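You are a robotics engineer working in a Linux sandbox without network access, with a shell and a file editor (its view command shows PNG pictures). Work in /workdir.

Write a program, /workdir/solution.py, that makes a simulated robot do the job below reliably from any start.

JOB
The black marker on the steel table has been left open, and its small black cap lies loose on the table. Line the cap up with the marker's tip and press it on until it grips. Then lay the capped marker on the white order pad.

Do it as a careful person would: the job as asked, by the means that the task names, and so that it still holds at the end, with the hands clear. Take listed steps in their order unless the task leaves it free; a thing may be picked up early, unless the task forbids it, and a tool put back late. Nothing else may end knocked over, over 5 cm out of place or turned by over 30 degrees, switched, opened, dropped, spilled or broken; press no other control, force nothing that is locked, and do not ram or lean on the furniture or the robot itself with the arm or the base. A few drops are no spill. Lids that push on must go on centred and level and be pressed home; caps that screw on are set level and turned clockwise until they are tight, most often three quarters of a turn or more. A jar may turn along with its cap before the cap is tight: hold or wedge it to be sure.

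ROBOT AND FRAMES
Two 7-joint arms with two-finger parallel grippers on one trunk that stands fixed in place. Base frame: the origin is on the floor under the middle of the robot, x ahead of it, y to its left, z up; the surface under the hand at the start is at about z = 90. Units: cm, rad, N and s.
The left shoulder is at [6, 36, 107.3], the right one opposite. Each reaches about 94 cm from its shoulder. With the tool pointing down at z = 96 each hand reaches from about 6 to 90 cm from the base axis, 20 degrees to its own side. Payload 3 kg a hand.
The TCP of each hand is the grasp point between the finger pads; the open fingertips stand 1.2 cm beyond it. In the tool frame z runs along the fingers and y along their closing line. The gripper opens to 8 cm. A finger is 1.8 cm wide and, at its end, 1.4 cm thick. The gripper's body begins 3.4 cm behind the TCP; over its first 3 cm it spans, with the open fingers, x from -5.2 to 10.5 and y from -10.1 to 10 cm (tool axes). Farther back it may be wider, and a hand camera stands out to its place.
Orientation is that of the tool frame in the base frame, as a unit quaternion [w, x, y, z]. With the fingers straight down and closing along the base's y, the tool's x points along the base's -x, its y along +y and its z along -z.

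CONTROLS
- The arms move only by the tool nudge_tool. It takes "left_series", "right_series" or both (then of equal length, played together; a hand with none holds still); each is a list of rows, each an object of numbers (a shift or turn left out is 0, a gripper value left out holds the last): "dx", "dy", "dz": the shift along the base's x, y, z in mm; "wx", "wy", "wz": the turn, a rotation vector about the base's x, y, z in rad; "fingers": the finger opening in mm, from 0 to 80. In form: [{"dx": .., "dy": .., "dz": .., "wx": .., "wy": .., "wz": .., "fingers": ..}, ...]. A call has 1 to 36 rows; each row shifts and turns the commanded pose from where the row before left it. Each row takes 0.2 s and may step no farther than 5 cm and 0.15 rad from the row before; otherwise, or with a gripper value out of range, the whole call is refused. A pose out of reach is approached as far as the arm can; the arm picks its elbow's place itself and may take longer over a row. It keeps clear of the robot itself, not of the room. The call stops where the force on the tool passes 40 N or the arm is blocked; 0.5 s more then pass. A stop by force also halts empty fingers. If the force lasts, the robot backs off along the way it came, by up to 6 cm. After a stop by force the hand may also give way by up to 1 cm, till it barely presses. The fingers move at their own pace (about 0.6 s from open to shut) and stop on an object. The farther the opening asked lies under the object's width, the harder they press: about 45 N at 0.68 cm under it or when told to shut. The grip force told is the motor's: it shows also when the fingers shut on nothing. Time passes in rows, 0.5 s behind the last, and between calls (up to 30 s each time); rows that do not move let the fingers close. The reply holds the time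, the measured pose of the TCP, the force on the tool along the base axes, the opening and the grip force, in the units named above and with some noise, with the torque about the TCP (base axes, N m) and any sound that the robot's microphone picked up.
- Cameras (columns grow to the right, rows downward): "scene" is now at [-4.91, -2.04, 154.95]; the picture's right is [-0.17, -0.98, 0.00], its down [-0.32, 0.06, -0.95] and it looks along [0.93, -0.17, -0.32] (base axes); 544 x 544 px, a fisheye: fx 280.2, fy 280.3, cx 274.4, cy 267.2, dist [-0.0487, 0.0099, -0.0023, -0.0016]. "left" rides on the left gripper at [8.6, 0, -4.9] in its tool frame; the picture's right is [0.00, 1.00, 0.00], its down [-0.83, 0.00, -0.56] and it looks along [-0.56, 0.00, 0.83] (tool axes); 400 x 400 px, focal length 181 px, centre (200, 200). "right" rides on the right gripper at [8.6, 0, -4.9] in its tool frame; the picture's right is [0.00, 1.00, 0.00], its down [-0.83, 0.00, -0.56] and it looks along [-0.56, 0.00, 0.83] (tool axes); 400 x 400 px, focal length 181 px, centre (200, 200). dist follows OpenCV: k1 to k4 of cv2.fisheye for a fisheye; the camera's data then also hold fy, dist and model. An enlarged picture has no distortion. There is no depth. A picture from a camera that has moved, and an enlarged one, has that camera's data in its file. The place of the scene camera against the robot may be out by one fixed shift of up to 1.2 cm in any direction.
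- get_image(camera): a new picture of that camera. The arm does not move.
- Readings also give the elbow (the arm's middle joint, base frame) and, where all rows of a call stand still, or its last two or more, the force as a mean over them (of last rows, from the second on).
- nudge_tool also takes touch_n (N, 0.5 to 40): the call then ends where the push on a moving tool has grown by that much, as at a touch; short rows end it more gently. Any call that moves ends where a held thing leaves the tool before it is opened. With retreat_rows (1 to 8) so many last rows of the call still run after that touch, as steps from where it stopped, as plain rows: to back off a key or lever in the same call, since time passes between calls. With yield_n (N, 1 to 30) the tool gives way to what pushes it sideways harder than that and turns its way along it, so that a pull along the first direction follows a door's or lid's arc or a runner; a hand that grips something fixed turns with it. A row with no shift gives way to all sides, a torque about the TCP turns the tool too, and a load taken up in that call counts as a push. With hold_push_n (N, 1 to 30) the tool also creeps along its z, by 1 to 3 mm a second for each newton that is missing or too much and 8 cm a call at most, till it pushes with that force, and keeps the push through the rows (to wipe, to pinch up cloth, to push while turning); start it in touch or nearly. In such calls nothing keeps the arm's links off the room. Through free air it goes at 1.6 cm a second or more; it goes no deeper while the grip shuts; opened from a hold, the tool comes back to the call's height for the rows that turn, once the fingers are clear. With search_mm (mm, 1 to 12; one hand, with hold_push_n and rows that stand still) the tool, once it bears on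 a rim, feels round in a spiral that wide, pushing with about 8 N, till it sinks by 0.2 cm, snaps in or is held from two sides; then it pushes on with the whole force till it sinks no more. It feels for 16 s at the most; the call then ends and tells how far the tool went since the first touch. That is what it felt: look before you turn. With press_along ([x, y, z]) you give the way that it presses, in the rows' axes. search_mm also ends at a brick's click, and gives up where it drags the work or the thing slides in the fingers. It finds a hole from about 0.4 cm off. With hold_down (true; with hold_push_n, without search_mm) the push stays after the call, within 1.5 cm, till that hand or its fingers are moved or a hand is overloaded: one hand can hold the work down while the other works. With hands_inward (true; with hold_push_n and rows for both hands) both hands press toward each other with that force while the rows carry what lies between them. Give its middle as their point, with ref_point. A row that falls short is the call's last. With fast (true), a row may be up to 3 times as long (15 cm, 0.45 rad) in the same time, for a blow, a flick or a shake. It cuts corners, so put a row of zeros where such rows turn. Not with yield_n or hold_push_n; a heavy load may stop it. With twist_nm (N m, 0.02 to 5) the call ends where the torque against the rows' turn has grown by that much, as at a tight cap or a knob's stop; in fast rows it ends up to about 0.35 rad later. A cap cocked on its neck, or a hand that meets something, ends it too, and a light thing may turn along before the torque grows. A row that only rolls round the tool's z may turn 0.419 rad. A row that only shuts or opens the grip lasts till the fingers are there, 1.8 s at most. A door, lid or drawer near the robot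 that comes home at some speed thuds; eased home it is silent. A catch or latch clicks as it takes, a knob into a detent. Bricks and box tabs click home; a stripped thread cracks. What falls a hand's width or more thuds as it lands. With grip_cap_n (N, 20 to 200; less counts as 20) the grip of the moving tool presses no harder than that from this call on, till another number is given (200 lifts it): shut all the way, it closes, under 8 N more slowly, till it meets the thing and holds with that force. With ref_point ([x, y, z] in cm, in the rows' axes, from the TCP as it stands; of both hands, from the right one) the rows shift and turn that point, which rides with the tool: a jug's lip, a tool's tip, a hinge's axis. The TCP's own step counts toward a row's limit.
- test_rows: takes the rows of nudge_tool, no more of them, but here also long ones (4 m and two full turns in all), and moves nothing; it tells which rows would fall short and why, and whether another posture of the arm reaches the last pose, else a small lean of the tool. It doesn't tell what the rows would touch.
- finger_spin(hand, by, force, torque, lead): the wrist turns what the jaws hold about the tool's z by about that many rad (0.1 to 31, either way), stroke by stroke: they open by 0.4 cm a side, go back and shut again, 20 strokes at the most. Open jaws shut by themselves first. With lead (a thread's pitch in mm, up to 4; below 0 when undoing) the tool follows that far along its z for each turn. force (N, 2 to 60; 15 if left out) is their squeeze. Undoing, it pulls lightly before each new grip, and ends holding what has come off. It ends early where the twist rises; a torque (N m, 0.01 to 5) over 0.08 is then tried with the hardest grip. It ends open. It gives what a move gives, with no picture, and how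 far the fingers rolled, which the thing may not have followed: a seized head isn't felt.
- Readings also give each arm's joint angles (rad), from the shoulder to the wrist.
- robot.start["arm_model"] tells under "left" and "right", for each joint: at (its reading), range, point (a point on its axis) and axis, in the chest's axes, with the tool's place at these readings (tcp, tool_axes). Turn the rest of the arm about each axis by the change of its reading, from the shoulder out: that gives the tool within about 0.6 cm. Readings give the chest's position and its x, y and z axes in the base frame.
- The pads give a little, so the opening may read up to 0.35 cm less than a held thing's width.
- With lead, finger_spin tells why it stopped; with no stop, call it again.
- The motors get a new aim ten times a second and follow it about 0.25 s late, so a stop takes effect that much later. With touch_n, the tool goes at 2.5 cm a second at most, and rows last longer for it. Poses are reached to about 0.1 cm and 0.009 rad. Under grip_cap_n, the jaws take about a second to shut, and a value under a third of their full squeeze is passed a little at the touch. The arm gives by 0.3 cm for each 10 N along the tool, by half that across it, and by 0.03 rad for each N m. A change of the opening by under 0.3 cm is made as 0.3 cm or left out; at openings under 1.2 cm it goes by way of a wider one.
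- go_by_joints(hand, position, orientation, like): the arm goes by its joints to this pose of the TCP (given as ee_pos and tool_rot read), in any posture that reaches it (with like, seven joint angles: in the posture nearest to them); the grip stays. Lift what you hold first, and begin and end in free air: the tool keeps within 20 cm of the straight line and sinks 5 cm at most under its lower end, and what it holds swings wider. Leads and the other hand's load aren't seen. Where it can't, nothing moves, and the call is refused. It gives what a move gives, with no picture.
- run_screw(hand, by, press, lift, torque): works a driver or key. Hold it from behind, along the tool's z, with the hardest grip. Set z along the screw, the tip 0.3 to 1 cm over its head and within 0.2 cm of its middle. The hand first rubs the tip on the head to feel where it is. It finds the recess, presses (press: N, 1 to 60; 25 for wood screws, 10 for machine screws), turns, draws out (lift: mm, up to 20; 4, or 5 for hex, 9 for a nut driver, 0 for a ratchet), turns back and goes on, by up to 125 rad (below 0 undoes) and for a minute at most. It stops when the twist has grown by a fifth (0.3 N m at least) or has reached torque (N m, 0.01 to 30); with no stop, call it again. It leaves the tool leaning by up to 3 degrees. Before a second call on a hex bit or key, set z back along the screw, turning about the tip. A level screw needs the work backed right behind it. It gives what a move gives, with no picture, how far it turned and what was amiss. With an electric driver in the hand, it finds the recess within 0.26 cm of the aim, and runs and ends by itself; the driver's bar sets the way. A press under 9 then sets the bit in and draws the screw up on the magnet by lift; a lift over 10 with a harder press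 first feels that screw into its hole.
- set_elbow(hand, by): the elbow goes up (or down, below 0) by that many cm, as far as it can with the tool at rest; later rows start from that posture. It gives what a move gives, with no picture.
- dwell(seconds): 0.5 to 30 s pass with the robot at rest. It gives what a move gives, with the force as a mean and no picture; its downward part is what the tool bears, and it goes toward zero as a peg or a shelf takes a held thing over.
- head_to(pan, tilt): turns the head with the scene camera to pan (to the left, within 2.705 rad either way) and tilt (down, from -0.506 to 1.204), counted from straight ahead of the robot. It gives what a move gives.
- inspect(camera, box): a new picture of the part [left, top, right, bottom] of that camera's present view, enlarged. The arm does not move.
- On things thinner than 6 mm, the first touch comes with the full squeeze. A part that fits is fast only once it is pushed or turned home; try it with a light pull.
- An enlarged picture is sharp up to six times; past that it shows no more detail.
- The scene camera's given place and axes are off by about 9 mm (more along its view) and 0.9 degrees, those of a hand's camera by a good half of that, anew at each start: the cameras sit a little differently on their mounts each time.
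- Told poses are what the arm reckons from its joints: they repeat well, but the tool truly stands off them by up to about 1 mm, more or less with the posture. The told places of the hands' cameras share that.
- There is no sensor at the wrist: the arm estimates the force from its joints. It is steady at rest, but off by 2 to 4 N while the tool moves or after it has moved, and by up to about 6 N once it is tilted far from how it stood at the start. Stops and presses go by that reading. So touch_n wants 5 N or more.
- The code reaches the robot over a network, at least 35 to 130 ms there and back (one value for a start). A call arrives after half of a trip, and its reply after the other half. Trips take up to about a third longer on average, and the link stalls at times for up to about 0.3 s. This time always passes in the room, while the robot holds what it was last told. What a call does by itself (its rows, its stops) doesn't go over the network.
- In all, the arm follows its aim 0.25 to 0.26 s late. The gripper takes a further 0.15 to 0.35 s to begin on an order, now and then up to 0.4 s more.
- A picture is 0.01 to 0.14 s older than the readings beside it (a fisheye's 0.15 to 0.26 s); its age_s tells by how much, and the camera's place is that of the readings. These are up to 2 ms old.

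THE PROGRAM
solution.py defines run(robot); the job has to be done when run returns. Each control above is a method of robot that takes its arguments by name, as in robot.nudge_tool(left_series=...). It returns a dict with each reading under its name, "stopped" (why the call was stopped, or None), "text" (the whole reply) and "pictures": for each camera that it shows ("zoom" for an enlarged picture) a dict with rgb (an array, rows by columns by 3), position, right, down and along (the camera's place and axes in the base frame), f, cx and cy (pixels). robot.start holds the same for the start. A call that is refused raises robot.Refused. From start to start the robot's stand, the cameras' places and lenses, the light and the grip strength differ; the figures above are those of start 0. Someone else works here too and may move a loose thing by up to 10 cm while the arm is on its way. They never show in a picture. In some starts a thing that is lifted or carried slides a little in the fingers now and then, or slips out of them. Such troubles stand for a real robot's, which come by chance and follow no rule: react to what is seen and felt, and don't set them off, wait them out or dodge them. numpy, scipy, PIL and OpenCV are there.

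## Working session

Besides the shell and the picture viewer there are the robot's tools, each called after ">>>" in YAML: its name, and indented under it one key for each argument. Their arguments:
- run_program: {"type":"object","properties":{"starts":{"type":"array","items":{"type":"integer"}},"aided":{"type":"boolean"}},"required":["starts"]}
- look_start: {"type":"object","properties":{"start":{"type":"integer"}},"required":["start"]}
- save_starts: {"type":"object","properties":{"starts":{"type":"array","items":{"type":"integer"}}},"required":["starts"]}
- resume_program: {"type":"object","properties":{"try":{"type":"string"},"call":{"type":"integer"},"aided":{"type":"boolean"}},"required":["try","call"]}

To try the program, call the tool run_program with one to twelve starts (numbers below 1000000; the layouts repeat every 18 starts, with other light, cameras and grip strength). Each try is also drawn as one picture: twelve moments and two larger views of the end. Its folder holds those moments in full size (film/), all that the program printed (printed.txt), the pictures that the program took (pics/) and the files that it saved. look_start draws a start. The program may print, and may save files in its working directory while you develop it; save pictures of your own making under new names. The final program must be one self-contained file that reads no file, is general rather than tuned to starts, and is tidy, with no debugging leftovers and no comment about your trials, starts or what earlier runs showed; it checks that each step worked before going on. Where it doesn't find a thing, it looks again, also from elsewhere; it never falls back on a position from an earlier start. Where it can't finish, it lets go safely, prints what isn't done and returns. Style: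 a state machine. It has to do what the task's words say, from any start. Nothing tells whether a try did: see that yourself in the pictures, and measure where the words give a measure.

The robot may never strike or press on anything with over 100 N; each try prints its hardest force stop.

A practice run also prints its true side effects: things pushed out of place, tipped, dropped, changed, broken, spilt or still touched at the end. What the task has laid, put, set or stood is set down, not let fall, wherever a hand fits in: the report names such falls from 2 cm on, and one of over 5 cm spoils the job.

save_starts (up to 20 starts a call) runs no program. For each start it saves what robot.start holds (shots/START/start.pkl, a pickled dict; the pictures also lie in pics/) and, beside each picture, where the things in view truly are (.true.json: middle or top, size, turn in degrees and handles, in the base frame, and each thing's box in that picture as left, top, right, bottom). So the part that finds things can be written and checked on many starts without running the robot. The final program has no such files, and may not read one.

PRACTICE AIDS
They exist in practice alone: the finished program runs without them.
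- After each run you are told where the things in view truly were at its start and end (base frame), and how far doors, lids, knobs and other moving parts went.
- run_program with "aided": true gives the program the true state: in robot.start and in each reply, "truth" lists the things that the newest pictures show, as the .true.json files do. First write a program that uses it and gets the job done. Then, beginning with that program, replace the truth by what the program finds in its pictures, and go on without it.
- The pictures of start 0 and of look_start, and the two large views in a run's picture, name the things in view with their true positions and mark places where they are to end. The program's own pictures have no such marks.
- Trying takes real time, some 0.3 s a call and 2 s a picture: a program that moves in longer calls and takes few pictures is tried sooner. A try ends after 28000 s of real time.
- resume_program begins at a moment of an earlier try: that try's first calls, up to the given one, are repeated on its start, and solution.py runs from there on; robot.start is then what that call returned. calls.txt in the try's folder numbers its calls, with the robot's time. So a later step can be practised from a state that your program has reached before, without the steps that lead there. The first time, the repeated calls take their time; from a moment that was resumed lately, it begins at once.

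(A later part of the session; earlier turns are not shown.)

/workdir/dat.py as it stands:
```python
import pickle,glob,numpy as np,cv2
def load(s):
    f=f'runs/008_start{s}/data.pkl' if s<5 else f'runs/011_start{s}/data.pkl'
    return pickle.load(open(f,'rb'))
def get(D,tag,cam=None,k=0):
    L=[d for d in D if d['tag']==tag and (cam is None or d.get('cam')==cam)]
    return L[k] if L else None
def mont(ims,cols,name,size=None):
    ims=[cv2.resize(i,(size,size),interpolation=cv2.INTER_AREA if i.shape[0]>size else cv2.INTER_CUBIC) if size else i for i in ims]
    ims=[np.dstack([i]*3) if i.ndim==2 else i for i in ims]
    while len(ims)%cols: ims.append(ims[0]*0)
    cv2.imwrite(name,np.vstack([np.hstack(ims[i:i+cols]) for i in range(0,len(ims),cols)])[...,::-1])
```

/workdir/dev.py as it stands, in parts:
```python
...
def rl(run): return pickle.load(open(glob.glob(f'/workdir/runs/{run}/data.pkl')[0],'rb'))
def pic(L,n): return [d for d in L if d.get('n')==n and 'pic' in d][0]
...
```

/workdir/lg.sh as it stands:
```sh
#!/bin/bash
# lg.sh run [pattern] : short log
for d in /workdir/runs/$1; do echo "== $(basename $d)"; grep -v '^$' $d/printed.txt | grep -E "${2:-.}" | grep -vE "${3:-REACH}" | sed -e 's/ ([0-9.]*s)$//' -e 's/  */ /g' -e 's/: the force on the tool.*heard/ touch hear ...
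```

>>> run_program:
  starts: [1,2,5,10,14]
  aided: true

```text
start 1: the program ran to its end; ended at 966 s after 913 calls; force stops 0; side effects: marker/cap tipped; picture: runs/024_start1/film.png
truly, at the start (base frame, cm): marker middle [74.3, -9.5, 90.7], turned -78.0 degrees; order pad middle [70.8, 11.8, 90.7], turned -66.0 degrees; box lid middle [67.9, 33.2, 96.1], turned to 98.4 degrees (shut 98.0, open 0.0); fried-chicken box middle [70.8, 34.4, 95.9], turned -67.0 degrees; corner tab middle [64.8, -23.5, 92.5], turned to 0.0 degrees (shut 89.0, open 0.0); corner tab middle [65.0, -23.5, 92.5], turned to -0.0 degrees (shut 89.0, open 0.0); side wall panel middle [56.8, -27.8, 92.5], turned to -0.0 degrees (shut 80.0, open 0.0); side wall panel middle [56.6, -27.9, 92.5], turned to -0.0 degrees (shut 80.0, open 0.0); side wall panel middle [56.5, -28.4, 92.3], turned to 0.0 degrees (shut 80.0, open 0.0); back wall panel middle [70.4, -34.8, 92.5], turned to -0.1 degrees (shut 83.0, open 0.0); lid side flap middle [72.7, -19.8, 92.5], turned to -0.0 degrees (shut 101.0, open 0.0); lid side flap middle [72.6, -20.1, 92.3], turned to 0.0 degrees (shut 101.0, open 0.0); stiff spare blank middle [68.6, -36.1, 92.2], turned -62.0 degrees; stiff spare blank middle [68.6, -35.8, 92.0], turned -61.0 degrees; stiff spare blank middle [68.4, -35.9, 91.9], turned -62.0 degrees; blue-backed box blank middle [62.3, -39.0, 92.5], turned -63.0 degrees
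truly, at the end (base frame, cm): marker middle [63.6, -19.2, 92.7], turned -18.0 degrees; order pad middle [70.8, 11.8, 90.7], turned -66.0 degrees; corner tab middle [48.3, -32.0, 92.5], turned to -0.0 degrees (shut 89.0, open 0.0); corner tab middle [48.5, -31.9, 92.5], turned to -0.0 degrees (shut 89.0, open 0.0); corner tab middle [48.2, -32.7, 92.3], turned to 0.0 degrees (shut 89.0, open 0.0); side wall panel middle [56.6, -28.0, 92.7], turned to -0.0 degrees (shut 80.0, open 0.0); front wall panel middle [54.1, -43.2, 92.5], turned to 0.1 degrees (shut 83.0, open 0.0); front wall panel middle [54.0, -43.6, 92.3], turned to 0.1 degrees (shut 83.0, open 0.0); blue-backed box blank middle [62.3, -39.1, 92.7], turned -63.0 degrees; box lid middle [67.9, 33.2, 96.1], turned to 98.4 degrees (shut 98.0, open 0.0); corner tab middle [64.8, -23.6, 92.6], turned to -1.1 degrees (shut 89.0, open 0.0); fried-chicken box middle [70.8, 34.4, 95.9], turned -67.0 degrees; stiff spare blank middle [68.4, -35.9, 91.9], turned -62.0 degrees; stiff spare blank middle [68.6, -35.9, 92.0], turned -61.0 degrees; stiff spare blank middle [68.5, -36.3, 91.6], turned -64.0 degrees; stiff spare blank middle [68.3, -35.8, 91.1], turned -62.0 degrees
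truly, parts that move: box lid turns from 98 (shut) to 0 (open) degrees: 98.4 at the start, 98.4 to 98.4 on the way, 98.4 at the end; corner tab turns from 89 (shut) to 0 (open) degrees: 0 at the start, 0 to 0 on the way, 0 at the end; corner tab turns from 89 (shut) to 0 (open) degrees: -0 at the start, -0 to -0 on the way, -0 at the end; side wall panel turns from 80 (shut) to 0 (open) degrees: -0 at the start, -0 to -0 on the way, -0 at the end; side wall panel turns from 80 (shut) to 0 (open) degrees: -0 at the start, -0 to -0 on the way, -0 at the end; side wall panel turns from 80 (shut) to 0 (open) degrees: 0 at the start, 0 to 0 on the way, 0 at the end; back wall panel turns from 83 (shut) to 0 (open) degrees: -0.1 at the start, -3.6 to -0.1 on the way, -3.5 at the end; lid side flap turns from 101 (shut) to 0 (open) degrees: -0 at the start, -0 to -0 on the way, -0 at the end

start 2: the program ran to its end; ended at 229 s after 181 calls; force stops 0; side effects: none; picture: runs/024_start2/film.png
truly, at the start (base frame, cm): marker middle [69.3, -9.5, 90.7], turned -78.0 degrees; order pad middle [65.8, 11.8, 90.7], turned -66.0 degrees; side wall panel middle [51.8, -27.8, 92.5], turned to -0.0 degrees (shut 80.0, open 0.0); side wall panel middle [51.6, -27.9, 92.5], turned to -0.0 degrees (shut 80.0, open 0.0); corner tab middle [59.8, -23.5, 92.5], turned to 0.0 degrees (shut 89.0, open 0.0); corner tab middle [60.0, -23.5, 92.5], turned to -0.0 degrees (shut 89.0, open 0.0); side wall panel middle [51.5, -28.4, 92.3], turned to 0.0 degrees (shut 80.0, open 0.0); corner tab middle [43.5, -31.7, 92.5], turned to 0.0 degrees (shut 89.0, open 0.0); corner tab middle [43.7, -32.1, 92.4], turned to 0.0 degrees (shut 89.0, open 0.0); corner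 tab middle [43.3, -32.0, 92.5], turned to 0.0 degrees (shut 89.0, open 0.0); lid side flap middle [67.7, -19.8, 92.5], turned to -0.0 degrees (shut 101.0, open 0.0); corner tab middle [43.2, -32.5, 92.3], turned to 0.0 degrees (shut 89.0, open 0.0); lid side flap middle [67.6, -20.1, 92.3], turned to 0.0 degrees (shut 101.0, open 0.0); marker cap middle [62.1, -6.0, 92.1], turned -90.0 degrees; box lid middle [62.9, 33.2, 96.1], turned to 98.4 degrees (shut 98.0, open 0.0); blue-backed box blank middle [57.3, -39.0, 92.5], turned -63.0 degrees
truly, at the end (base frame, cm): marker middle [64.1, 11.4, 91.5], turned -94.0 degrees; order pad middle [65.9, 11.8, 90.7], turned -66.0 degrees; corner tab middle [43.3, -32.0, 92.5], turned to 0.0 degrees (shut 89.0, open 0.0); corner tab middle [43.5, -31.7, 92.5], turned to 0.0 degrees (shut 89.0, open 0.0); corner tab middle [43.2, -32.5, 92.3], turned to 0.0 degrees (shut 89.0, open 0.0); side wall panel middle [51.6, -27.9, 92.5], turned to -0.0 degrees (shut 80.0, open 0.0); side wall panel middle [51.8, -27.8, 92.5], turned to -0.0 degrees (shut 80.0, open 0.0); box lid middle [62.9, 33.2, 96.1], turned to 98.4 degrees (shut 98.0, open 0.0); front wall panel middle [49.1, -43.1, 92.5], turned to 0.0 degrees (shut 83.0, open 0.0); front wall panel middle [49.0, -43.5, 92.3], turned to 0.0 degrees (shut 83.0, open 0.0); blue-backed box blank middle [57.3, -39.0, 92.5], turned -63.0 degrees; fried-chicken box middle [65.8, 34.4, 95.9], turned -67.0 degrees; corner tab middle [59.8, -23.5, 92.5], turned to 0.0 degrees (shut 89.0, open 0.0); stiff spare blank middle [63.6, -36.1, 92.2], turned -62.0 degrees; stiff spare blank middle [63.4, -35.9, 91.9], turned -62.0 degrees; stiff spare blank middle [63.6, -35.8, 92.0], turned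 -61.0 degrees
truly, parts that move: side wall panel turns from 80 (shut) to 0 (open) degrees: -0 at the start, -0 to -0 on the way, -0 at the end; side wall panel turns from 80 (shut) to 0 (open) degrees: -0 at the start, -0 to -0 on the way, -0 at the end; corner tab turns from 89 (shut) to 0 (open) degrees: 0 at the start, 0 to 0 on the way, 0 at the end; corner tab turns from 89 (shut) to 0 (open) degrees: -0 at the start, -0 to -0 on the way, -0 at the end; side wall panel turns from 80 (shut) to 0 (open) degrees: 0 at the start, 0 to 0 on the way, 0 at the end; corner tab turns from 89 (shut) to 0 (open) degrees: 0 at the start, 0 to 0 on the way, 0 at the end; corner tab turns from 89 (shut) to 0 (open) degrees: 0 at the start, 0 to 0 on the way, 0 at the end; corner tab turns from 89 (shut) to 0 (open) degrees: 0 at the start, 0 to 0 on the way, 0 at the end

start 5: the program ran to its end; ended at 382 s after 347 calls; force stops 0; side effects: none; picture: runs/024_start5/film.png
truly, at the start (base frame, cm): marker middle [69.3, -9.5, 90.7], turned -78.0 degrees; order pad middle [65.8, 11.8, 90.7], turned -66.0 degrees; box lid middle [62.9, 33.2, 96.1], turned to 98.4 degrees (shut 98.0, open 0.0); fried-chicken box middle [65.8, 34.4, 95.9], turned -67.0 degrees; corner tab middle [59.8, -23.5, 92.5], turned to 0.0 degrees (shut 89.0, open 0.0); corner tab middle [60.0, -23.4, 92.5], turned to -0.0 degrees (shut 89.0, open 0.0); lid side flap middle [67.8, -19.8, 92.5], turned to -0.0 degrees (shut 101.0, open 0.0); lid side flap middle [67.6, -20.1, 92.3], turned to 0.0 degrees (shut 101.0, open 0.0); back wall panel middle [65.4, -34.8, 92.5], turned to -0.1 degrees (shut 83.0, open 0.0); side wall panel middle [52.1, -28.1, 92.4],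 turned to -0.0 degrees (shut 80.0, open 0.0); side wall panel middle [51.8, -27.8, 92.5], turned to -0.0 degrees (shut 80.0, open 0.0); side wall panel middle [51.6, -27.9, 92.5], turned to -0.0 degrees (shut 80.0, open 0.0); stiff spare blank middle [63.6, -36.1, 92.2], turned -62.0 degrees; stiff spare blank middle [63.6, -35.8, 92.0], turned -61.0 degrees; stiff spare blank middle [63.4, -35.8, 91.9], turned -62.0 degrees; box lid middle [74.1, -30.3, 92.5], turned to 0.0 degrees (shut 97.0, open 0.0)
truly, at the end (base frame, cm): marker middle [64.7, 11.6, 91.5], turned -90.0 degrees; order pad middle [65.9, 11.9, 90.7], turned -66.0 degrees; corner tab middle [43.3, -32.0, 92.5], turned to 0.0 degrees (shut 89.0, open 0.0); corner tab middle [43.5, -31.7, 92.5], turned to 0.0 degrees (shut 89.0, open 0.0); corner tab middle [43.2, -32.5, 92.3], turned to 0.0 degrees (shut 89.0, open 0.0); side wall panel middle [51.6, -27.9, 92.5], turned to -0.0 degrees (shut 80.0, open 0.0); side wall panel middle [51.8, -27.8, 92.5], turned to -0.0 degrees (shut 80.0, open 0.0); side wall panel middle [51.5, -28.4, 92.3], turned to 0.0 degrees (shut 80.0, open 0.0); box lid middle [62.9, 33.2, 96.1], turned to 98.4 degrees (shut 98.0, open 0.0); front wall panel middle [49.1, -43.1, 92.5], turned to 0.0 degrees (shut 83.0, open 0.0); front wall panel middle [49.0, -43.4, 92.3], turned to 0.0 degrees (shut 83.0, open 0.0); blue-backed box blank middle [57.3, -39.0, 92.5], turned -63.0 degrees; fried-chicken box middle [65.8, 34.4, 95.9], turned -67.0 degrees; corner tab middle [59.8, -23.5, 92.5], turned to 0.0 degrees (shut 89.0, open 0.0); stiff spare blank middle [63.4, -35.8, 91.9], turned -62.0 degrees; stiff spare blank middle [63.6, -35.8, 92.0], turned -61.0 degrees
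truly, parts that move: box lid turns from 98 (shut) to 0 (open) degrees: 98.4 at the start, 98.4 to 98.4 on the way, 98.4 at the end; corner tab turns from 89 (shut) to 0 (open) degrees: 0 at the start, 0 to 0 on the way, 0 at the end; corner tab turns from 89 (shut) to 0 (open) degrees: -0 at the start, -0 to -0 on the way, -0 at the end; lid side flap turns from 101 (shut) to 0 (open) degrees: -0 at the start, -0 to -0 on the way, -0 at the end; lid side flap turns from 101 (shut) to 0 (open) degrees: 0 at the start, 0 to 0 on the way, 0 at the end; back wall panel turns from 83 (shut) to 0 (open) degrees: -0.1 at the start, -0.1 to -0.1 on the way, -0.1 at the end; side wall panel turns from 80 (shut) to 0 (open) degrees: -0 at the start, -0 to -0 on the way, -0 at the end; side wall panel turns from 80 (shut) to 0 (open) degrees: -0 at the start, -0 to -0 on the way, -0 at the end

start 10: the program ran to its end; ended at 608 s after 840 calls; force stops 0; side effects: none; picture: runs/024_start10/film.png
truly, at the start (base frame, cm): marker middle [74.3, -9.5, 90.7], turned -78.0 degrees; order pad middle [70.8, 11.8, 90.7], turned -66.0 degrees; box lid middle [67.9, 33.2, 96.1], turned to 98.4 degrees (shut 98.0, open 0.0); fried-chicken box middle [70.8, 34.4, 95.9], turned -67.0 degrees; side wall panel middle [56.6, -27.9, 92.5], turned to -0.0 degrees (shut 80.0, open 0.0); side wall panel middle [56.8, -27.8, 92.5], turned to -0.0 degrees (shut 80.0, open 0.0); side wall panel middle [56.7, -28.2, 92.3], turned to -0.0 degrees (shut 80.0, open 0.0); side wall panel middle [56.5, -28.4, 92.3], turned to 0.0 degrees (shut 80.0, open 0.0); corner tab middle [64.8, -23.5, 92.5], turned to 0.0 degrees (shut 89.0, open 0.0); corner tab middle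 [65.0, -23.4, 92.5], turned to -0.0 degrees (shut 89.0, open 0.0); corner tab middle [48.7, -32.1, 92.4], turned to 0.0 degrees (shut 89.0, open 0.0); corner tab middle [48.5, -31.7, 92.5], turned to 0.0 degrees (shut 89.0, open 0.0); corner tab middle [48.3, -32.0, 92.5], turned to 0.0 degrees (shut 89.0, open 0.0); corner tab middle [48.2, -32.5, 92.3], turned to 0.0 degrees (shut 89.0, open 0.0); blue-backed box blank middle [62.3, -39.0, 92.5], turned -63.0 degrees; stiff spare blank middle [68.6, -36.1, 92.2], turned -62.0 degrees
truly, at the end (base frame, cm): marker middle [69.8, 11.6, 91.5], turned 91.0 degrees; order pad middle [70.9, 11.8, 90.7], turned -66.0 degrees; corner tab middle [48.3, -32.0, 92.5], turned to 0.0 degrees (shut 89.0, open 0.0); corner tab middle [48.5, -31.7, 92.5], turned to 0.0 degrees (shut 89.0, open 0.0); corner tab middle [48.2, -32.5, 92.3], turned to 0.0 degrees (shut 89.0, open 0.0); side wall panel middle [56.6, -27.9, 92.5], turned to -0.0 degrees (shut 80.0, open 0.0); front wall panel middle [54.1, -43.1, 92.5], turned to 0.0 degrees (shut 83.0, open 0.0); front wall panel middle [54.0, -43.4, 92.3], turned to 0.0 degrees (shut 83.0, open 0.0); box lid middle [67.9, 33.2, 96.1], turned to 98.4 degrees (shut 98.0, open 0.0); blue-backed box blank middle [62.3, -39.0, 92.5], turned -63.0 degrees; corner tab middle [64.8, -23.5, 92.5], turned to 0.0 degrees (shut 89.0, open 0.0); fried-chicken box middle [70.8, 34.4, 95.9], turned -67.0 degrees; stiff spare blank middle [68.4, -35.8, 91.9], turned -62.0 degrees; stiff spare blank middle [68.6, -35.8, 92.0], turned -61.0 degrees; stiff spare blank middle [68.5, -36.3, 91.6], turned -64.0 degrees; stiff spare blank middle [68.3, -35.8, 91.1], turned -62.0 degrees
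truly, parts that move: box lid turns from 98 (shut) to 0 (open) degrees: 98.4 at the start, 98.4 to 98.4 on the way, 98.4 at the end; side wall panel turns from 80 (shut) to 0 (open) degrees: -0 at the start, -0 to -0 on the way, -0 at the end; side wall panel turns from 80 (shut) to 0 (open) degrees: -0 at the start, -0 to -0 on the way, -0 at the end; side wall panel turns from 80 (shut) to 0 (open) degrees: -0 at the start, -0 to -0 on the way, -0 at the end; side wall panel turns from 80 (shut) to 0 (open) degrees: 0 at the start, 0 to 0 on the way, 0 at the end; corner tab turns from 89 (shut) to 0 (open) degrees: 0 at the start, 0 to 0 on the way, 0 at the end; corner tab turns from 89 (shut) to 0 (open) degrees: -0 at the start, -0 to -0 on the way, -0 at the end; corner tab turns from 89 (shut) to 0 (open) degrees: 0 at the start, 0 to 0 on the way, 0 at the end

start 14: the program ran to its end; ended at 208 s after 158 calls; force stops 0; side effects: none; picture: runs/024_start14/film.png
truly, at the start (base frame, cm): marker middle [69.3, -9.5, 90.7], turned -78.0 degrees; order pad middle [65.8, 11.8, 90.7], turned -66.0 degrees; box lid middle [62.9, 33.2, 96.1], turned to 98.4 degrees (shut 98.0, open 0.0); corner tab middle [59.8, -23.5, 92.5], turned to 0.0 degrees (shut 89.0, open 0.0); corner tab middle [60.0, -23.4, 92.5], turned to -0.0 degrees (shut 89.0, open 0.0); lid side flap middle [67.8, -19.8, 92.5], turned to -0.0 degrees (shut 101.0, open 0.0); side wall panel middle [51.8, -27.8, 92.5], turned to -0.0 degrees (shut 80.0, open 0.0); side wall panel middle [51.6, -27.9, 92.5], turned to -0.0 degrees (shut 80.0, open 0.0); bottle cap middle [75.9, 1.7, 108.5], turned -70.0 degrees; side wall panel middle [51.5, -28.4, 92.3],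 turned to 0.0 degrees (shut 80.0, open 0.0); fried-chicken box middle [65.8, 34.4, 95.9], turned -67.0 degrees; marker cap middle [62.1, -6.0, 92.1], turned -90.0 degrees; back wall panel middle [65.4, -34.8, 92.5], turned to -0.1 degrees (shut 83.0, open 0.0); stiff spare blank middle [63.6, -36.1, 92.2], turned -62.0 degrees; stiff spare blank middle [63.6, -35.8, 92.0], turned -61.0 degrees; stiff spare blank middle [63.4, -35.8, 91.9], turned -62.0 degrees
truly, at the end (base frame, cm): marker middle [63.9, 11.1, 91.5], turned -94.0 degrees; order pad middle [65.9, 11.9, 90.7], turned -66.0 degrees; corner tab middle [43.3, -32.0, 92.5], turned to 0.0 degrees (shut 89.0, open 0.0); corner tab middle [43.5, -31.7, 92.5], turned to 0.0 degrees (shut 89.0, open 0.0); corner tab middle [43.2, -32.5, 92.3], turned to 0.0 degrees (shut 89.0, open 0.0); side wall panel middle [51.6, -27.9, 92.5], turned to -0.0 degrees (shut 80.0, open 0.0); side wall panel middle [51.8, -27.8, 92.5], turned to -0.0 degrees (shut 80.0, open 0.0); box lid middle [62.9, 33.2, 96.1], turned to 98.4 degrees (shut 98.0, open 0.0); front wall panel middle [49.1, -43.1, 92.5], turned to 0.0 degrees (shut 83.0, open 0.0); front wall panel middle [49.0, -43.4, 92.3], turned to 0.0 degrees (shut 83.0, open 0.0); blue-backed box blank middle [57.3, -39.0, 92.5], turned -63.0 degrees; fried-chicken box middle [65.8, 34.4, 95.9], turned -67.0 degrees; corner tab middle [59.8, -23.5, 92.5], turned to 0.0 degrees (shut 89.0, open 0.0); stiff spare blank middle [63.6, -36.1, 92.2], turned -62.0 degrees; stiff spare blank middle [63.4, -35.8, 91.9], turned -62.0 degrees; stiff spare blank middle [63.6, -35.8, 92.0], turned -61.0 degrees
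truly, parts that move: box lid turns from 98 (shut) to 0 (open) degrees: 98.4 at the start, 98.4 to 98.4 on the way, 98.4 at the end; corner tab turns from 89 (shut) to 0 (open) degrees: 0 at the start, 0 to 0 on the way, 0 at the end; corner tab turns from 89 (shut) to 0 (open) degrees: -0 at the start, -0 to -0 on the way, -0 at the end; lid side flap turns from 101 (shut) to 0 (open) degrees: -0 at the start, -0 to -0 on the way, -0 at the end; side wall panel turns from 80 (shut) to 0 (open) degrees: -0 at the start, -0 to -0 on the way, -0 at the end; side wall panel turns from 80 (shut) to 0 (open) degrees: -0 at the start, -0 to -0 on the way, -0 at the end; side wall panel turns from 80 (shut) to 0 (open) degrees: 0 at the start, 0 to 0 on the way, 0 at the end; back wall panel turns from 83 (shut) to 0 (open) degrees: -0.1 at the start, -0.1 to -0.1 on the way, -0.1 at the end
```

```bash
cd /workdir; W=175 ./lg.sh '024_start1' '^[A-Z]|pick_up|oriented|hover|EXC|let_go|stopped|measure|end_shade' 'zzz' | head -100
```

```text
== 024_start1
PUSHED [73.7 -6.6 90.7] -78.0
PUSHED 3.0 6.5 (array([80.1, -5.3, 90.7]), -78.0)
 [81 #57] hover left cost 0.0 [67.28 -5.99 93.3 ] r[0. 0. 0.] open 4.0 usable True clear 1.2
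 [93 #87] end_shade 0.65 CAP [75.56 -6.22 90.81] 12 sh 0.77
 [93 #87] oriented CAP [74.51 -6.06 92.4 ] 12 sh 0.89 TRUE ker[80.1, -5.3, 90.7]-78.0/90 cap[69.4, -4.0, 90.8]-61.0/90
 [98 #93] hover left cost 11.8 [74.29 -6.11 92.53] r[ 1. -10. 12.] open 2.8 usable False clear -0.0
 [101 #101] hover left cost 11.7 [75.4 -6.22 91.61] r[ 2. -17. 12.] open 4.0 usable False clear -0.4
 [103 #108] hover left cost 11.7 [75.38 -6.24 91.61] r[ 2. -17. 12.] open 4.0 usable False clear -0.4
 [109 #111] pick_up left gap 1.36 F 40.6 grip [-2.11 0. 1.53] [-0.95 0. 0.32]
 [121 #126] call ['left_series'] stopped=stopped in row 6 (left hand) touch heard=None
 [125 #128] let_go left CAP [ 64.95 -15. 91.3 ] -96 sh 1.00
 [134 #135] hover left cost 2.2 [ 64.97 -14.78 91.7 ] r[-25. 28. 82.] open 4.0 usable True clear 1.4
 [154 #160] end_shade 0.38 CAP [69.35 -3.94 90.81] 29 sh 0.86
 [154 #160] oriented CAP [69.86 -3.61 89.78] -151 sh 0.72 TRUE ker[63.6, -19.2, 92.7]-18.0/73 cap[69.4, -4.0, 90.8]-61.0/90
 [157 #165] hover left cost 11.4 [70.06 -3.5 91.53] r[ 2. -10. 29.] open 4.0 usable False clear 1.5
 [159 #171] hover left cost 11.4 [69.62 -3.71 91.53] r[ 3. -10. 30.] open 4.0 usable False clear 1.5
 [160 #177] hover left cost 11.3 [69.69 -3.76 91.53] r[ 2. -10. 28.] open 4.0 usable False clear 1.5
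 [167 #180] pick_up left gap 1.77 F 41.4 grip [2.45 0. 0.27] [ 0.98 0. -0.2 ]
 [182 #197] call ['left_series'] stopped=stopped in row 6 (left hand) touch heard=None
 [186 #199] let_go left CAP [65.01 -3.03 90.67] 85 sh 1.00
 [190 #204] hover left cost 2.4 [64.99 -3.26 91.7 ] r[ 29. 26. -92.] open 4.0 usable True clear 1.4
 [192 #208] hover left cost 1.7 [65.23 -3.16 91.69] r[ 35. 32. -90.] open 4.0 usable True clear 1.1
 [199 #212] pick_up left gap 1.75 F 41.2 grip [1.16 0. 2.27] [0.73 0. 0.69]
 [212 #223] hover right cost 0.2 [73.52 -9.71 91.4 ] r[ 0. 0. 12.] open 4.0 usable True clear 1.5
TAKE_MARKER: the part for the right hand is not to be seen
TAKE_MARKER: the part for the right hand is not to be seen
TAKE_MARKER: the part for the right hand is not to be seen
 [330 #346] call ['left_series'] stopped=stopped in row 6 (left hand) touch heard=None
 [334 #348] let_go left CAP [64.94 -3.05 90.74] 84 sh 1.00
SURVEY: the marker is not to be seen
 [376 #382] hover left cost 2.4 [64.91 -3.28 91.7 ] r[ 29. 26. -92.] open 4.0 usable True clear 1.4
 [378 #386] hover left cost 1.7 [65.28 -3.28 91.69] r[ 36. 32. -91.] open 4.0 usable True clear 1.1
 [379 #390] hover left cost 1.7 [65.29 -3.27 91.69] r[ 35. 32. -90.] open 4.0 usable True clear 1.1
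 [386 #394] pick_up left gap 1.75 F 40.5 grip [1.2 0. 2.31] [0.72 0. 0.7 ]
 [418 #437] oriented MARKER [58.5 -5.11 91.04] 90 sh 0.56 TRUE ker[63.6, -19.2, 92.7]-18.0/73 cap[64.3, 23.5, 102.2]-128.0/47
 [433 #441] hover right cost 1.6 [58.5 -6.2 91.4] r[ 0. 0. 90.] open 4.0 usable True clear 1.5
TAKE_MARKER: the part for the right hand is not to be seen
TAKE_MARKER: the part for the right hand is not to be seen
TAKE_MARKER: the part for the right hand is not to be seen
 [540 #536] call ['left_series'] stopped=stopped in row 6 (left hand) touch heard=None
 [544 #538] let_go left CAP [64.93 -3.02 90.81] 85 sh 1.00
SURVEY: the marker is not to be seen
 [585 #573] hover left cost 2.4 [64.91 -3.25 91.7 ] r[ 29. 26. -92.] open 4.0 usable True clear 1.4
 [586 #577] hover left cost 1.7 [65.22 -3.27 91.69] r[ 36. 32. -90.] open 4.0 usable True clear 1.1
 [593 #581] pick_up left gap 1.79 F 41.4 grip [1.1 0. 2.31] [0.73 0. 0.68]
TAKE_MARKER: the part for the right hand is not to be seen
TAKE_MARKER: the part for the right hand is not to be seen
TAKE_MARKER: the part for the right hand is not to be seen
 [718 #685] let_go left CAP [64.97 -3.05 90.68] 84 sh 1.00
SURVEY: the marker is not to be seen
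SURVEY: the marker is not to be seen
 [786 #736] hover left cost 2.4 [64.95 -3.27 91.7 ] r[ 29. 26. -93.] open 4.0 usable True clear 1.4
 [788 #741] hover left cost 2.4 [65.23 -3.27 91.7 ] r[ 29. 26. -93.] open 4.0 usable True clear 1.4
 [794 #745] pick_up left gap 1.77 F 41.7 grip [1.51 0. 2.12] [0.82 0. 0.57]
TAKE_MARKER: the part for the right hand is not to be seen
TAKE_MARKER: the part for the right hand is not to be seen
TAKE_MARKER: the part for the right hand is not to be seen
 [900 #846] call ['left_series'] stopped=stopped in row 6 (left hand) touch heard=None
 [904 #848] let_go left CAP [65.01 -2.93 90.66] 85 sh 1.00
SURVEY: the marker is not to be seen
 [942 #882] hover left cost 2.4 [64.99 -3.16 91.7 ] r[ 28. 26. -92.] open 4.0 usable True clear 1.4
 [943 #886] hover left cost 1.7 [65.31 -3.23 91.69] r[ 35. 32. -90.] open 4.0 usable True clear 1.1
 [950 #890] pick_up left gap 1.77 F 40.9 grip [1.13 0. 2.23] [0.72 0. 0.69]
 [958 #909] call ['left_series'] stopped=stopped in row 6 (left hand) touch heard=None
 [962 #911] let_go left CAP [65. -3.02 90.76] 85 sh 1.00
Not done: putting the cap on the marker and laying it on the order pad.
```

```bash
cd /workdir; W=165 ./lg.sh '024_start10' '^[A-Z]|pick_up|oriented|EXC|let_go|stopped|measure|end_shade' 'zzz' | head -70;  W=165 ./lg.sh '024_start5' '^[A-Z]|pick_up|oriented|EXC|let_go|stopped|end_shade' 'zzz' | head -50
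```

```text
== 024_start10
PUSHED [73.7 -6.1 90.7] -78.0
PUSHED 3.5 5 (array([78.6, -5.3, 90.7]), -78.0)
 [97 #82] end_shade 0.41 CAP [72.36 -3.44 90.81] -164 sh 0.81
 [97 #82] oriented CAP [73.27 -3.13 89.09] -164 sh 0.80 TRUE ker[78.6, -5.3, 90.7]-78.0/90 cap[72.3, -3.6, 90.8]-74.0/90
 [115 #107] end_shade 0.38 CAP [72.35 -3.43 90.81] -164 sh 0.81
 [115 #119] oriented CAP [72.33 -3.38 90.59] -164 sh 0.83 TRUE ker[78.6, -5.3, 90.7]-78.0/90 cap[72.3, -3.6, 90.8]-74.0/90
 [134 #143] end_shade 0.38 CAP [72.22 -3.43 90.81] 16 sh 0.79
 [134 #154] oriented CAP [72.3 -3.4 90.65] -164 sh 0.82 TRUE ker[78.6, -5.3, 90.7]-78.0/90 cap[72.3, -3.6, 90.8]-74.0/90
 [152 #178] end_shade 0.38 CAP [72.35 -3.43 90.81] -164 sh 0.80
 [152 #190] oriented CAP [72.33 -3.39 90.7 ] -164 sh 0.86 TRUE ker[78.6, -5.3, 90.7]-78.0/90 cap[72.3, -3.6, 90.8]-74.0/90
 [171 #214] end_shade 0.38 CAP [72.31 -3.41 90.81] -164 sh 0.79
 [171 #226] oriented CAP [72.33 -3.39 90.67] -164 sh 0.83 TRUE ker[78.6, -5.3, 90.7]-78.0/90 cap[72.3, -3.6, 90.8]-74.0/90
 [190 #250] end_shade 0.36 CAP [72.22 -3.43 90.81] 16 sh 0.79
 [190 #262] oriented CAP [72.32 -3.36 90.69] -164 sh 0.83 TRUE ker[78.6, -5.3, 90.7]-78.0/90 cap[72.3, -3.6, 90.8]-74.0/90
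TAKE_CAP: the part for the left hand does not stay in place
 [210 #292] end_shade 0.38 CAP [72.34 -3.43 90.81] -164 sh 0.79
 [210 #303] oriented CAP [72.31 -3.37 90.66] -164 sh 0.83 TRUE ker[78.6, -5.3, 90.7]-78.0/90 cap[72.3, -3.6, 90.8]-74.0/90
 [228 #327] end_shade 0.37 CAP [72.34 -3.43 90.81] -164 sh 0.79
 [228 #338] oriented CAP [72.32 -3.36 90.6 ] -164 sh 0.84 TRUE ker[78.6, -5.3, 90.7]-78.0/90 cap[72.3, -3.6, 90.8]-74.0/90
 [247 #362] end_shade 0.36 CAP [72.33 -3.39 90.81] -164 sh 0.78
 [247 #374] oriented CAP [72.32 -3.38 90.7 ] -164 sh 0.83 TRUE ker[78.6, -5.3, 90.7]-78.0/90 cap[72.3, -3.6, 90.8]-74.0/90
 [265 #398] end_shade 0.36 CAP [72.36 -3.41 90.81] -164 sh 0.80
 [265 #410] oriented CAP [72.33 -3.41 90.66] -164 sh 0.85 TRUE ker[78.6, -5.3, 90.7]-78.0/90 cap[72.3, -3.6, 90.8]-74.0/90
 [283 #434] end_shade 0.37 CAP [72.34 -3.42 90.81] -164 sh 0.80
 [283 #445] oriented CAP [72.3 -3.42 90.63] -164 sh 0.84 TRUE ker[78.6, -5.3, 90.7]-78.0/90 cap[72.3, -3.6, 90.8]-74.0/90
 [295 #464] end_shade 0.36 CAP [72.21 -3.42 90.81] 16 sh 0.77
 [295 #476] oriented CAP [72.3 -3.34 90.68] -164 sh 0.87 TRUE ker[78.6, -5.3, 90.7]-78.0/90 cap[72.3, -3.6, 90.8]-74.0/90
TAKE_CAP: the part for the left hand does not stay in place
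 [312 #506] end_shade 0.35 CAP [72.22 -3.43 90.81] 16 sh 0.82
 [312 #518] oriented CAP [72.35 -3.37 90.68] -164 sh 0.83 TRUE ker[78.6, -5.3, 90.7]-78.0/90 cap[72.3, -3.6, 90.8]-74.0/90
 [320 #532] call ['left_series'] stopped=stopped in row 7 (left hand) touch heard=None
TAKE_CAP: the left hand did not get there (stopped in row 7 (left hand): the force on the tool changed by as much as was asked; the commanded pose now lies on the ro
 [398 #599] end_shade 0.35 CAP [72.36 -3.43 90.81] -164 sh 0.79
 [398 #611] oriented CAP [72.33 -3.41 90.63] -164 sh 0.83 TRUE ker[78.8, -5.3, 90.7]-77.0/90 cap[72.3, -3.6, 90.8]-74.0/90
 [407 #623] call ['left_series'] stopped=stopped in row 7 (left hand) touch heard=None
TAKE_CAP: the left hand did not get there (stopped in row 7 (left hand): the force on the tool changed by as much as was asked; the commanded pose now lies on the ro
 [418 #636] pick_up left gap 1.75 F 27.0 grip [0.85 0. 0.54] [ 1. 0. -0.03]
 [432 #646] let_go left CAP [ 64.91 -12.05 90.69] -84 sh 1.00
 [447 #669] pick_up left gap 1.8 F 27.5 grip [1.53 0. 2.14] [0.83 0. 0.56]
 [471 #708] call ['right_series'] stopped=stopped in row 4 (right hand): the held thing left the tool; the commanded pose is now the measured one heard=None
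TAKE_MARKER: the part has slipped out of the right hand
 [475 #717] oriented MARKER [79.69 -7.52 90.77] 15 sh 0.91 TRUE ker[79.7, -7.6, 90.8]105.0/90 cap[64.1, 19.8, 97.1]-104.0/56
 [491 #735] pick_up right gap 1.38 F 26.5 grip [-8.3 0. 2. ] [-0.98 0. 0.19]
 [498 #745] call ['right_series'] stopped=stopped in row 5 (right hand) touch heard=None
 [501 #747] let_go right MARKER [72.91 -8.96 91.16] 0 sh 1.00
 [512 #761] pick_up right gap 1.38 F 27.0 grip [-4.32 0. 1.34] [-0.98 0. 0.19]
 [524 #778] measure_holds sh [0.84 0.78 0.96 0.71 1. 0.81] mouth [-0.12 0. 4.52] ang [0.6 3.2] cap [ 1.45 -0.04 2.15] [ 0.83 -0.01 0.56] mk [-4.19 0. 1.24] [-0.99 0.
 [538 #785] measure_holds sh [0.76 0.75 0.85 0.74 0.96 0.78] mouth [ 0.03 -0.03 2.13] ang [-0. 0.3] cap [ 1.38 -0.03 2.22] [ 0.84 -0.01 0.55] mk [-4.05 0. 1.19] [-0.
 [552 #791] call ['left_series'] stopped=None heard=snap
 [584 #816] call ['right_series'] stopped=stopped in row 6 (right hand) touch heard=None
 [588 #818] let_go right CAPPED [69.99 11.63 91.9 ] 0 sh 1.00
 [593 #829] oriented CAPPED [70.15 11.71 91.9 ] 0 sh 0.91 TRUE ker[69.8, 11.6, 91.5]91.0/89 cap[75.4, 11.6, 91.7]91.0/89
The capped marker lies on the order pad.
== 024_start5
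PUSHED [ 64.7 -13.2 90.8] -69.0
PUSHED -4.5 0 (array([ 64.7, -13.2, 90.8]), -69.0)
 [79 #57] pick_up left gap 1.71 F 44.2 grip [0.09 0. 3.37] [0.01 0. 1. ]
 [94 #74] oriented MARKER [ 64.65 -13.12 91.25] 21 sh 0.87 TRUE ker[64.7, -13.2, 90.8]-69.0/90 cap[61.7, 15.5, 96.9]-67.0/0
TAKE_MARKER: the part is not between the fingers of the right hand
TAKE_MARKER: the part is not between the fingers of the right hand
TAKE_MARKER: the part is not between the fingers of the right hand
 [156 #169] call ['left_series'] stopped=stopped in row 5 (left hand) touch heard=None
 [159 #171] let_go left CAP [59.89 18. 92.05] stand sh 1.00
 [248 #229] pick_up left gap 1.62 F 44.0 grip [-0. 0. 3.48] [0.01 0. 1. ]
TAKE_MARKER: the part is not between the fingers of the right hand
TAKE_MARKER: the part is not between the fingers of the right hand
 [290 #283] pick_up right gap 1.35 F 44.3 grip [-5.31 0. 0.37] [-1. 0. 0.02]
 [325 #307] call ['left_series'] stopped=None heard=snap
 [359 #330] call ['right_series'] stopped=stopped in row 6 (right hand) touch heard=None
 [362 #332] let_go right CAPPED [64.94 11.59 91.76] 0 sh 1.00
 [368 #340] oriented CAPPED [65.44 11.65 91.73] 0 sh 0.85 TRUE ker[64.7, 11.6, 91.5]-90.0/90 cap[70.4, 11.5, 91.5]-91.0/90
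The capped marker lies on the order pad.
```

```bash
cd /workdir; W=190 ./lg.sh '024_start5' '^[A-Z]|pick_up|look_closely|hover|stopped' 'zzz' | head -50; cat dev.py
```

```text
== 024_start5
PUSHED [ 64.7 -13.2 90.8] -69.0
PUSHED -4.5 0 (array([ 64.7, -13.2, 90.8]), -69.0)
 [70 #49] hover left cost 0.0 [62.18 -5.95 93.3 ] r[0. 0. 0.] open 4.0 usable True clear 1.4
 [70 #50] look_closely CAP [62.15 -5.99 92.08] stand sh 0.93 TRUE ker[64.7, -13.2, 90.8]-69.0/90 cap[62.1, -6.0, 92.1]-90.0/0
 [72 #53] hover left cost 0.0 [62.16 -5.99 93.3 ] r[0. 0. 0.] open 4.0 usable True clear 1.3
 [75 #55] look_closely CAP [62.2 -5.99 92.13] stand sh 0.96 TRUE ker[64.7, -13.2, 90.8]-69.0/90 cap[62.1, -6.0, 92.1]-90.0/0
 [79 #57] pick_up left gap 1.71 F 44.2 grip [0.09 0. 3.37] [0.01 0. 1. ]
 [90 #68] hover right cost 0.8 [67.68 -9.85 91.4 ] r[ 0. 0. 12.] open 4.0 usable True clear 1.2
 [90 #69] look_closely MARKER [ 69.1 -11.57 89.8 ] 15 sh 0.25 TRUE ker[64.7, -13.2, 90.8]-69.0/90 cap[61.8, 15.5, 96.9]-67.0/0
 [104 #86] hover right cost 4.5 [ 62.13 -14.08 91.53] r[ 2. -10. 21.] open 2.3 usable True clear 0.8
 [104 #87] look_closely MARKER [ 64.62 -13.25 91.05] 21 sh 0.95 TRUE ker[64.7, -13.2, 90.8]-69.0/90 cap[61.7, 15.5, 96.9]-67.0/0
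 [108 #99] hover right cost 3.6 [ 62.1 -14.2 91.4] r[ 0. 0. 21.] open 2.3 usable True clear 0.6
 [111 #101] look_closely MARKER [ 63.17 -13.79 91.08] -159 sh 0.55 TRUE ker[64.7, -13.2, 90.8]-69.0/90 cap[61.7, 15.5, 96.9]-67.0/0
TAKE_MARKER: the part is not between the fingers of the right hand
 [120 #116] hover right cost 4.5 [ 62.1 -14.2 91.53] r[ 2. -10. 21.] open 2.3 usable True clear 0.7
 [120 #117] look_closely MARKER [ 64.57 -13.26 91.08] 21 sh 0.95 TRUE ker[64.7, -13.2, 90.8]-69.0/90 cap[61.7, 15.5, 96.9]-67.0/0
 [123 #128] hover right cost 4.5 [ 62.05 -14.22 91.53] r[ 2. -10. 21.] open 2.3 usable True clear 0.7
 [126 #130] look_closely MARKER [ 63.04 -13.82 90.99] -159 sh 0.43 TRUE ker[64.7, -13.2, 90.8]-69.0/90 cap[61.7, 15.5, 96.9]-67.0/0
TAKE_MARKER: the part is not between the fingers of the right hand
 [134 #143] hover right cost 3.2 [ 63.55 -13.65 91.53] r[ 2. -10. 21.] open 2.3 usable True clear 0.6
 [134 #144] look_closely MARKER [ 64.65 -13.26 91.06] 21 sh 0.94 TRUE ker[64.7, -13.2, 90.8]-69.0/90 cap[61.7, 15.5, 96.9]-67.0/0
 [138 #155] hover right cost 3.8 [ 62.88 -13.94 91.53] r[ 2. -10. 21.] open 2.3 usable True clear 0.6
 [141 #157] look_closely MARKER [ 64.45 -13.29 90.99] -159 sh 0.29 TRUE ker[64.7, -13.2, 90.8]-69.0/90 cap[61.7, 15.5, 96.9]-67.0/0
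TAKE_MARKER: the part is not between the fingers of the right hand
 [156 #169] call ['left_series'] stopped=stopped in row 5 (left hand) touch heard=None
 [239 #221] hover left cost 0.0 [59.85 17.89 93.3 ] r[0. 0. 0.] open 4.0 usable True clear 1.6
 [239 #222] look_closely CAP [59.95 17.94 92.04] stand sh 0.92 TRUE ker[64.7, -13.2, 90.8]-69.0/90 cap[59.9, 18.0, 92.1]-71.0/0
 [241 #225] hover left cost 0.0 [59.97 17.94 93.3 ] r[0. 0. 0.] open 4.0 usable True clear 1.5
 [244 #227] look_closely CAP [59.95 17.93 92.13] stand sh 0.99 TRUE ker[64.7, -13.2, 90.8]-69.0/90 cap[59.9, 18.0, 92.1]-71.0/0
 [248 #229] pick_up left gap 1.62 F 44.0 grip [-0. 0. 3.48] [0.01 0. 1. ]
 [253 #236] hover right cost 2.3 [ 63.82 -13.66 91.4 ] r[ 0. 0. 21.] open 2.3 usable True clear 0.7
 [253 #237] look_closely MARKER [ 64.75 -13.18 90.98] 21 sh 0.92 TRUE ker[64.7, -13.2, 90.8]-69.0/90 cap[59.8, 18.0, 96.2]-70.0/0
 [256 #242] hover right cost 2.3 [ 63.72 -13.57 91.4 ] r[ 0. 0. 21.] open 2.3 usable True clear 0.8
 [259 #244] look_closely MARKER [ 63.26 -13.74 91.06] -159 sh 0.52 TRUE ker[64.7, -13.2, 90.8]-69.0/90 cap[59.8, 18.0, 96.2]-70.0/0
TAKE_MARKER: the part is not between the fingers of the right hand
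 [267 #254] hover right cost 3.2 [ 63.72 -13.57 91.53] r[ 2. -10. 21.] open 2.3 usable True clear 0.8
 [267 #255] look_closely MARKER [ 64.64 -13.23 91.07] 21 sh 0.90 TRUE ker[64.7, -13.2, 90.8]-69.0/90 cap[59.8, 17.9, 96.2]-70.0/0
 [270 #262] hover right cost 3.2 [ 63.62 -13.62 91.53] r[ 2. -10. 21.] open 2.3 usable True clear 0.8
 [273 #264] look_closely MARKER [ 66.58 -12.47 90.81] 21 sh 0.17 TRUE ker[64.7, -13.2, 90.8]-69.0/90 cap[59.8, 17.9, 96.2]-70.0/0
TAKE_MARKER: the part is not between the fingers of the right hand
 [280 #272] hover right cost 3.0 [ 62.87 -13.9 91.4 ] r[ 0. 0. 21.] open 2.3 usable True clear 0.7
 [280 #273] look_closely MARKER [ 64.69 -13.21 91.07] 21 sh 0.94 TRUE ker[64.7, -13.2, 90.8]-69.0/90 cap[59.8, 17.9, 96.2]-70.0/0
 [283 #279] hover right cost 3.0 [ 62.91 -13.88 91.4 ] r[ 0. 0. 21.] open 2.3 usable True clear 0.8
 [286 #281] look_closely MARKER [ 64.77 -13.19 90.91] 21 sh 0.47 TRUE ker[64.7, -13.2, 90.8]-69.0/90 cap[59.8, 18.0, 96.2]-70.0/0
 [290 #283] pick_up right gap 1.35 F 44.3 grip [-5.31 0. 0.37] [-1. 0. 0.02]
 [325 #307] call ['left_series'] stopped=None heard=snap
 [359 #330] call ['right_series'] stopped=stopped in row 6 (right hand) touch heard=None
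The capped marker lies on the order pad.
from dat import *
import glob
np.set_printoptions(precision=2,suppress=True,linewidth=200)
for f in sorted(glob.glob('/workdir/src/[a-h]_*.py')): exec(compile(open(f).read(),f,'exec'))
def tool(r,h):
    q=r[h+'_tool_rot'];return pose(r[h+'_ee_pos'],Rotation.from_quat([*q[1:],q[0]]).as_matrix())
def told(p): return pose(p['position'],np.column_stack([p['right'],p['down'],p['along']]))
def draw(sightings,blockers=(),gamma=0.7,k=2):
    ims={}
    for s,o in zip(sightings,outlines_of(sightings,blockers)):
        im=ims.setdefault(id(s.view),cv2.resize((255*(s.view.rgb/255.)**gamma).astype('uint8'),None,fx=k,fy=k,interpolation=cv2.INTER_CUBIC))
        if len(o.points):
            for u,dk in zip(s.view.trace(o,s.placed)[0],o.darker): cv2.circle(im,tuple(np.round((u+.5)*k-.5).astype(int)),1,(0,255,0) if dk else (255,255,0),-1)
    return list(ims.values())

def rl(run): return pickle.load(open(glob.glob(f'/workdir/runs/{run}/data.pkl')[0],'rb'))
def pic(L,n): return [d for d in L if d.get('n')==n and 'pic' in d][0]
def vw(d):
    if d['cam']=='scene': return View(d['pic'],told(d['pic']))
    return View(d['pic'],d['tools'][HANDS.index(d['cam'])]@d['mount'])
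def blk(d): return [(Boxes(fingers(g+.1)+PALM),t) for g,t in zip(d['gaps'],d['tools'])]
def tru(d,name):
    t=d['truth'] or []
    if isinstance(t,dict): t=t['things']
    return next((x for x in t if x['name']==name),None)
```

```bash
cd /workdir; W=190 ./lg.sh '024_start10' '^[A-Z]|pick_up|look_closely|hover|stopped' 'zzz' | head -24
```

```text
== 024_start10
PUSHED [73.7 -6.1 90.7] -78.0
PUSHED 3.5 5 (array([78.6, -5.3, 90.7]), -78.0)
 [80 #57] hover left cost 0.0 [67.04 -5.89 93.3 ] r[0. 0. 0.] open 4.0 usable True clear 1.2
 [80 #58] look_closely CAP [67.64 -4.38 91.05] stand sh 0.09 TRUE ker[78.6, -5.3, 90.7]-78.0/90 cap[72.3, -3.6, 90.8]-74.0/90
 [99 #89] hover left cost 13.1 [71.95 -3.5 91.61] r[ 2. -17. 16.] open 4.0 usable False clear 0.9
 [99 #90] look_closely CAP [72.31 -3.52 90.81] -165 sh 0.57 TRUE ker[78.6, -5.3, 90.7]-78.0/90 cap[72.3, -3.6, 90.8]-74.0/90
 [118 #125] hover left cost 12.4 [71.77 -3.54 91.61] r[ 2. -17. 16.] open 4.0 usable False clear 0.9
 [118 #126] look_closely CAP [72.46 -3.49 90.81] -165 sh 0.53 TRUE ker[78.6, -5.3, 90.7]-78.0/90 cap[72.3, -3.6, 90.8]-74.0/90
 [137 #160] hover left cost 12.4 [71.75 -3.56 91.61] r[ 2. -17. 16.] open 4.0 usable False clear 0.9
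 [137 #161] look_closely CAP [72.43 -3.51 90.81] -165 sh 0.52 TRUE ker[78.6, -5.3, 90.7]-78.0/90 cap[72.3, -3.6, 90.8]-74.0/90
 [156 #196] hover left cost 12.4 [71.77 -3.55 91.61] r[ 2. -17. 16.] open 4.0 usable False clear 0.9
 [156 #197] look_closely CAP [72.47 -3.5 90.81] -165 sh 0.51 TRUE ker[78.6, -5.3, 90.7]-78.0/90 cap[72.3, -3.6, 90.8]-74.0/90
 [174 #232] hover left cost 12.4 [71.78 -3.55 91.61] r[ 2. -17. 16.] open 4.0 usable False clear 0.9
 [174 #233] look_closely CAP [72.44 -3.49 90.81] -165 sh 0.52 TRUE ker[78.6, -5.3, 90.7]-78.0/90 cap[72.3, -3.6, 90.8]-74.0/90
 [193 #268] hover left cost 12.4 [71.77 -3.52 91.61] r[ 2. -17. 15.] open 4.0 usable False clear 0.9
TAKE_CAP: the part for the left hand does not stay in place
 [194 #274] hover left cost 12.4 [71.77 -3.52 91.61] r[ 2. -17. 15.] open 4.0 usable False clear 0.9
 [194 #275] look_closely CAP [72.46 -3.5 90.81] -165 sh 0.49 TRUE ker[78.6, -5.3, 90.7]-78.0/90 cap[72.3, -3.6, 90.8]-74.0/90
 [213 #309] hover left cost 12.4 [71.75 -3.53 91.61] r[ 2. -17. 15.] open 4.0 usable False clear 0.9
 [213 #310] look_closely CAP [72.45 -3.47 90.81] -165 sh 0.51 TRUE ker[78.6, -5.3, 90.7]-78.0/90 cap[72.3, -3.6, 90.8]-74.0/90
 [232 #344] hover left cost 12.4 [71.77 -3.52 91.61] r[ 2. -17. 16.] open 4.0 usable False clear 0.9
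 [232 #345] look_closely CAP [72.48 -3.5 90.81] -165 sh 0.54 TRUE ker[78.6, -5.3, 90.7]-78.0/90 cap[72.3, -3.6, 90.8]-74.0/90
 [250 #380] hover left cost 12.4 [71.77 -3.54 91.61] r[ 2. -17. 16.] open 4.0 usable False clear 0.9
```

```bash
cd /workdir; cat > t_v.py <<'E'
from dev import *
import sys
from PIL import Image
ims=[]
for a in sys.argv[1:]:
    run,n=a.split(':'); L=rl(run); d=pic(L,int(n)); im=(255*(d['pic']['rgb']/255.)**0.7).astype('uint8'); ims.append(cv2.resize(im,(450,450),interpolation=cv2.INTER_AREA))
while len(ims)%3: ims.append(0*ims[0])
Image.fromarray(np.vstack([np.hstack(ims[i:i+3]) for i in range(0,len(ims),3)])).save('v.png')
E
python t_v.py 024_start5:87 024_start5:101 024_start5:157 024_start10:90 024_start10:126 024_start10:82
```

```text
(no output)
```

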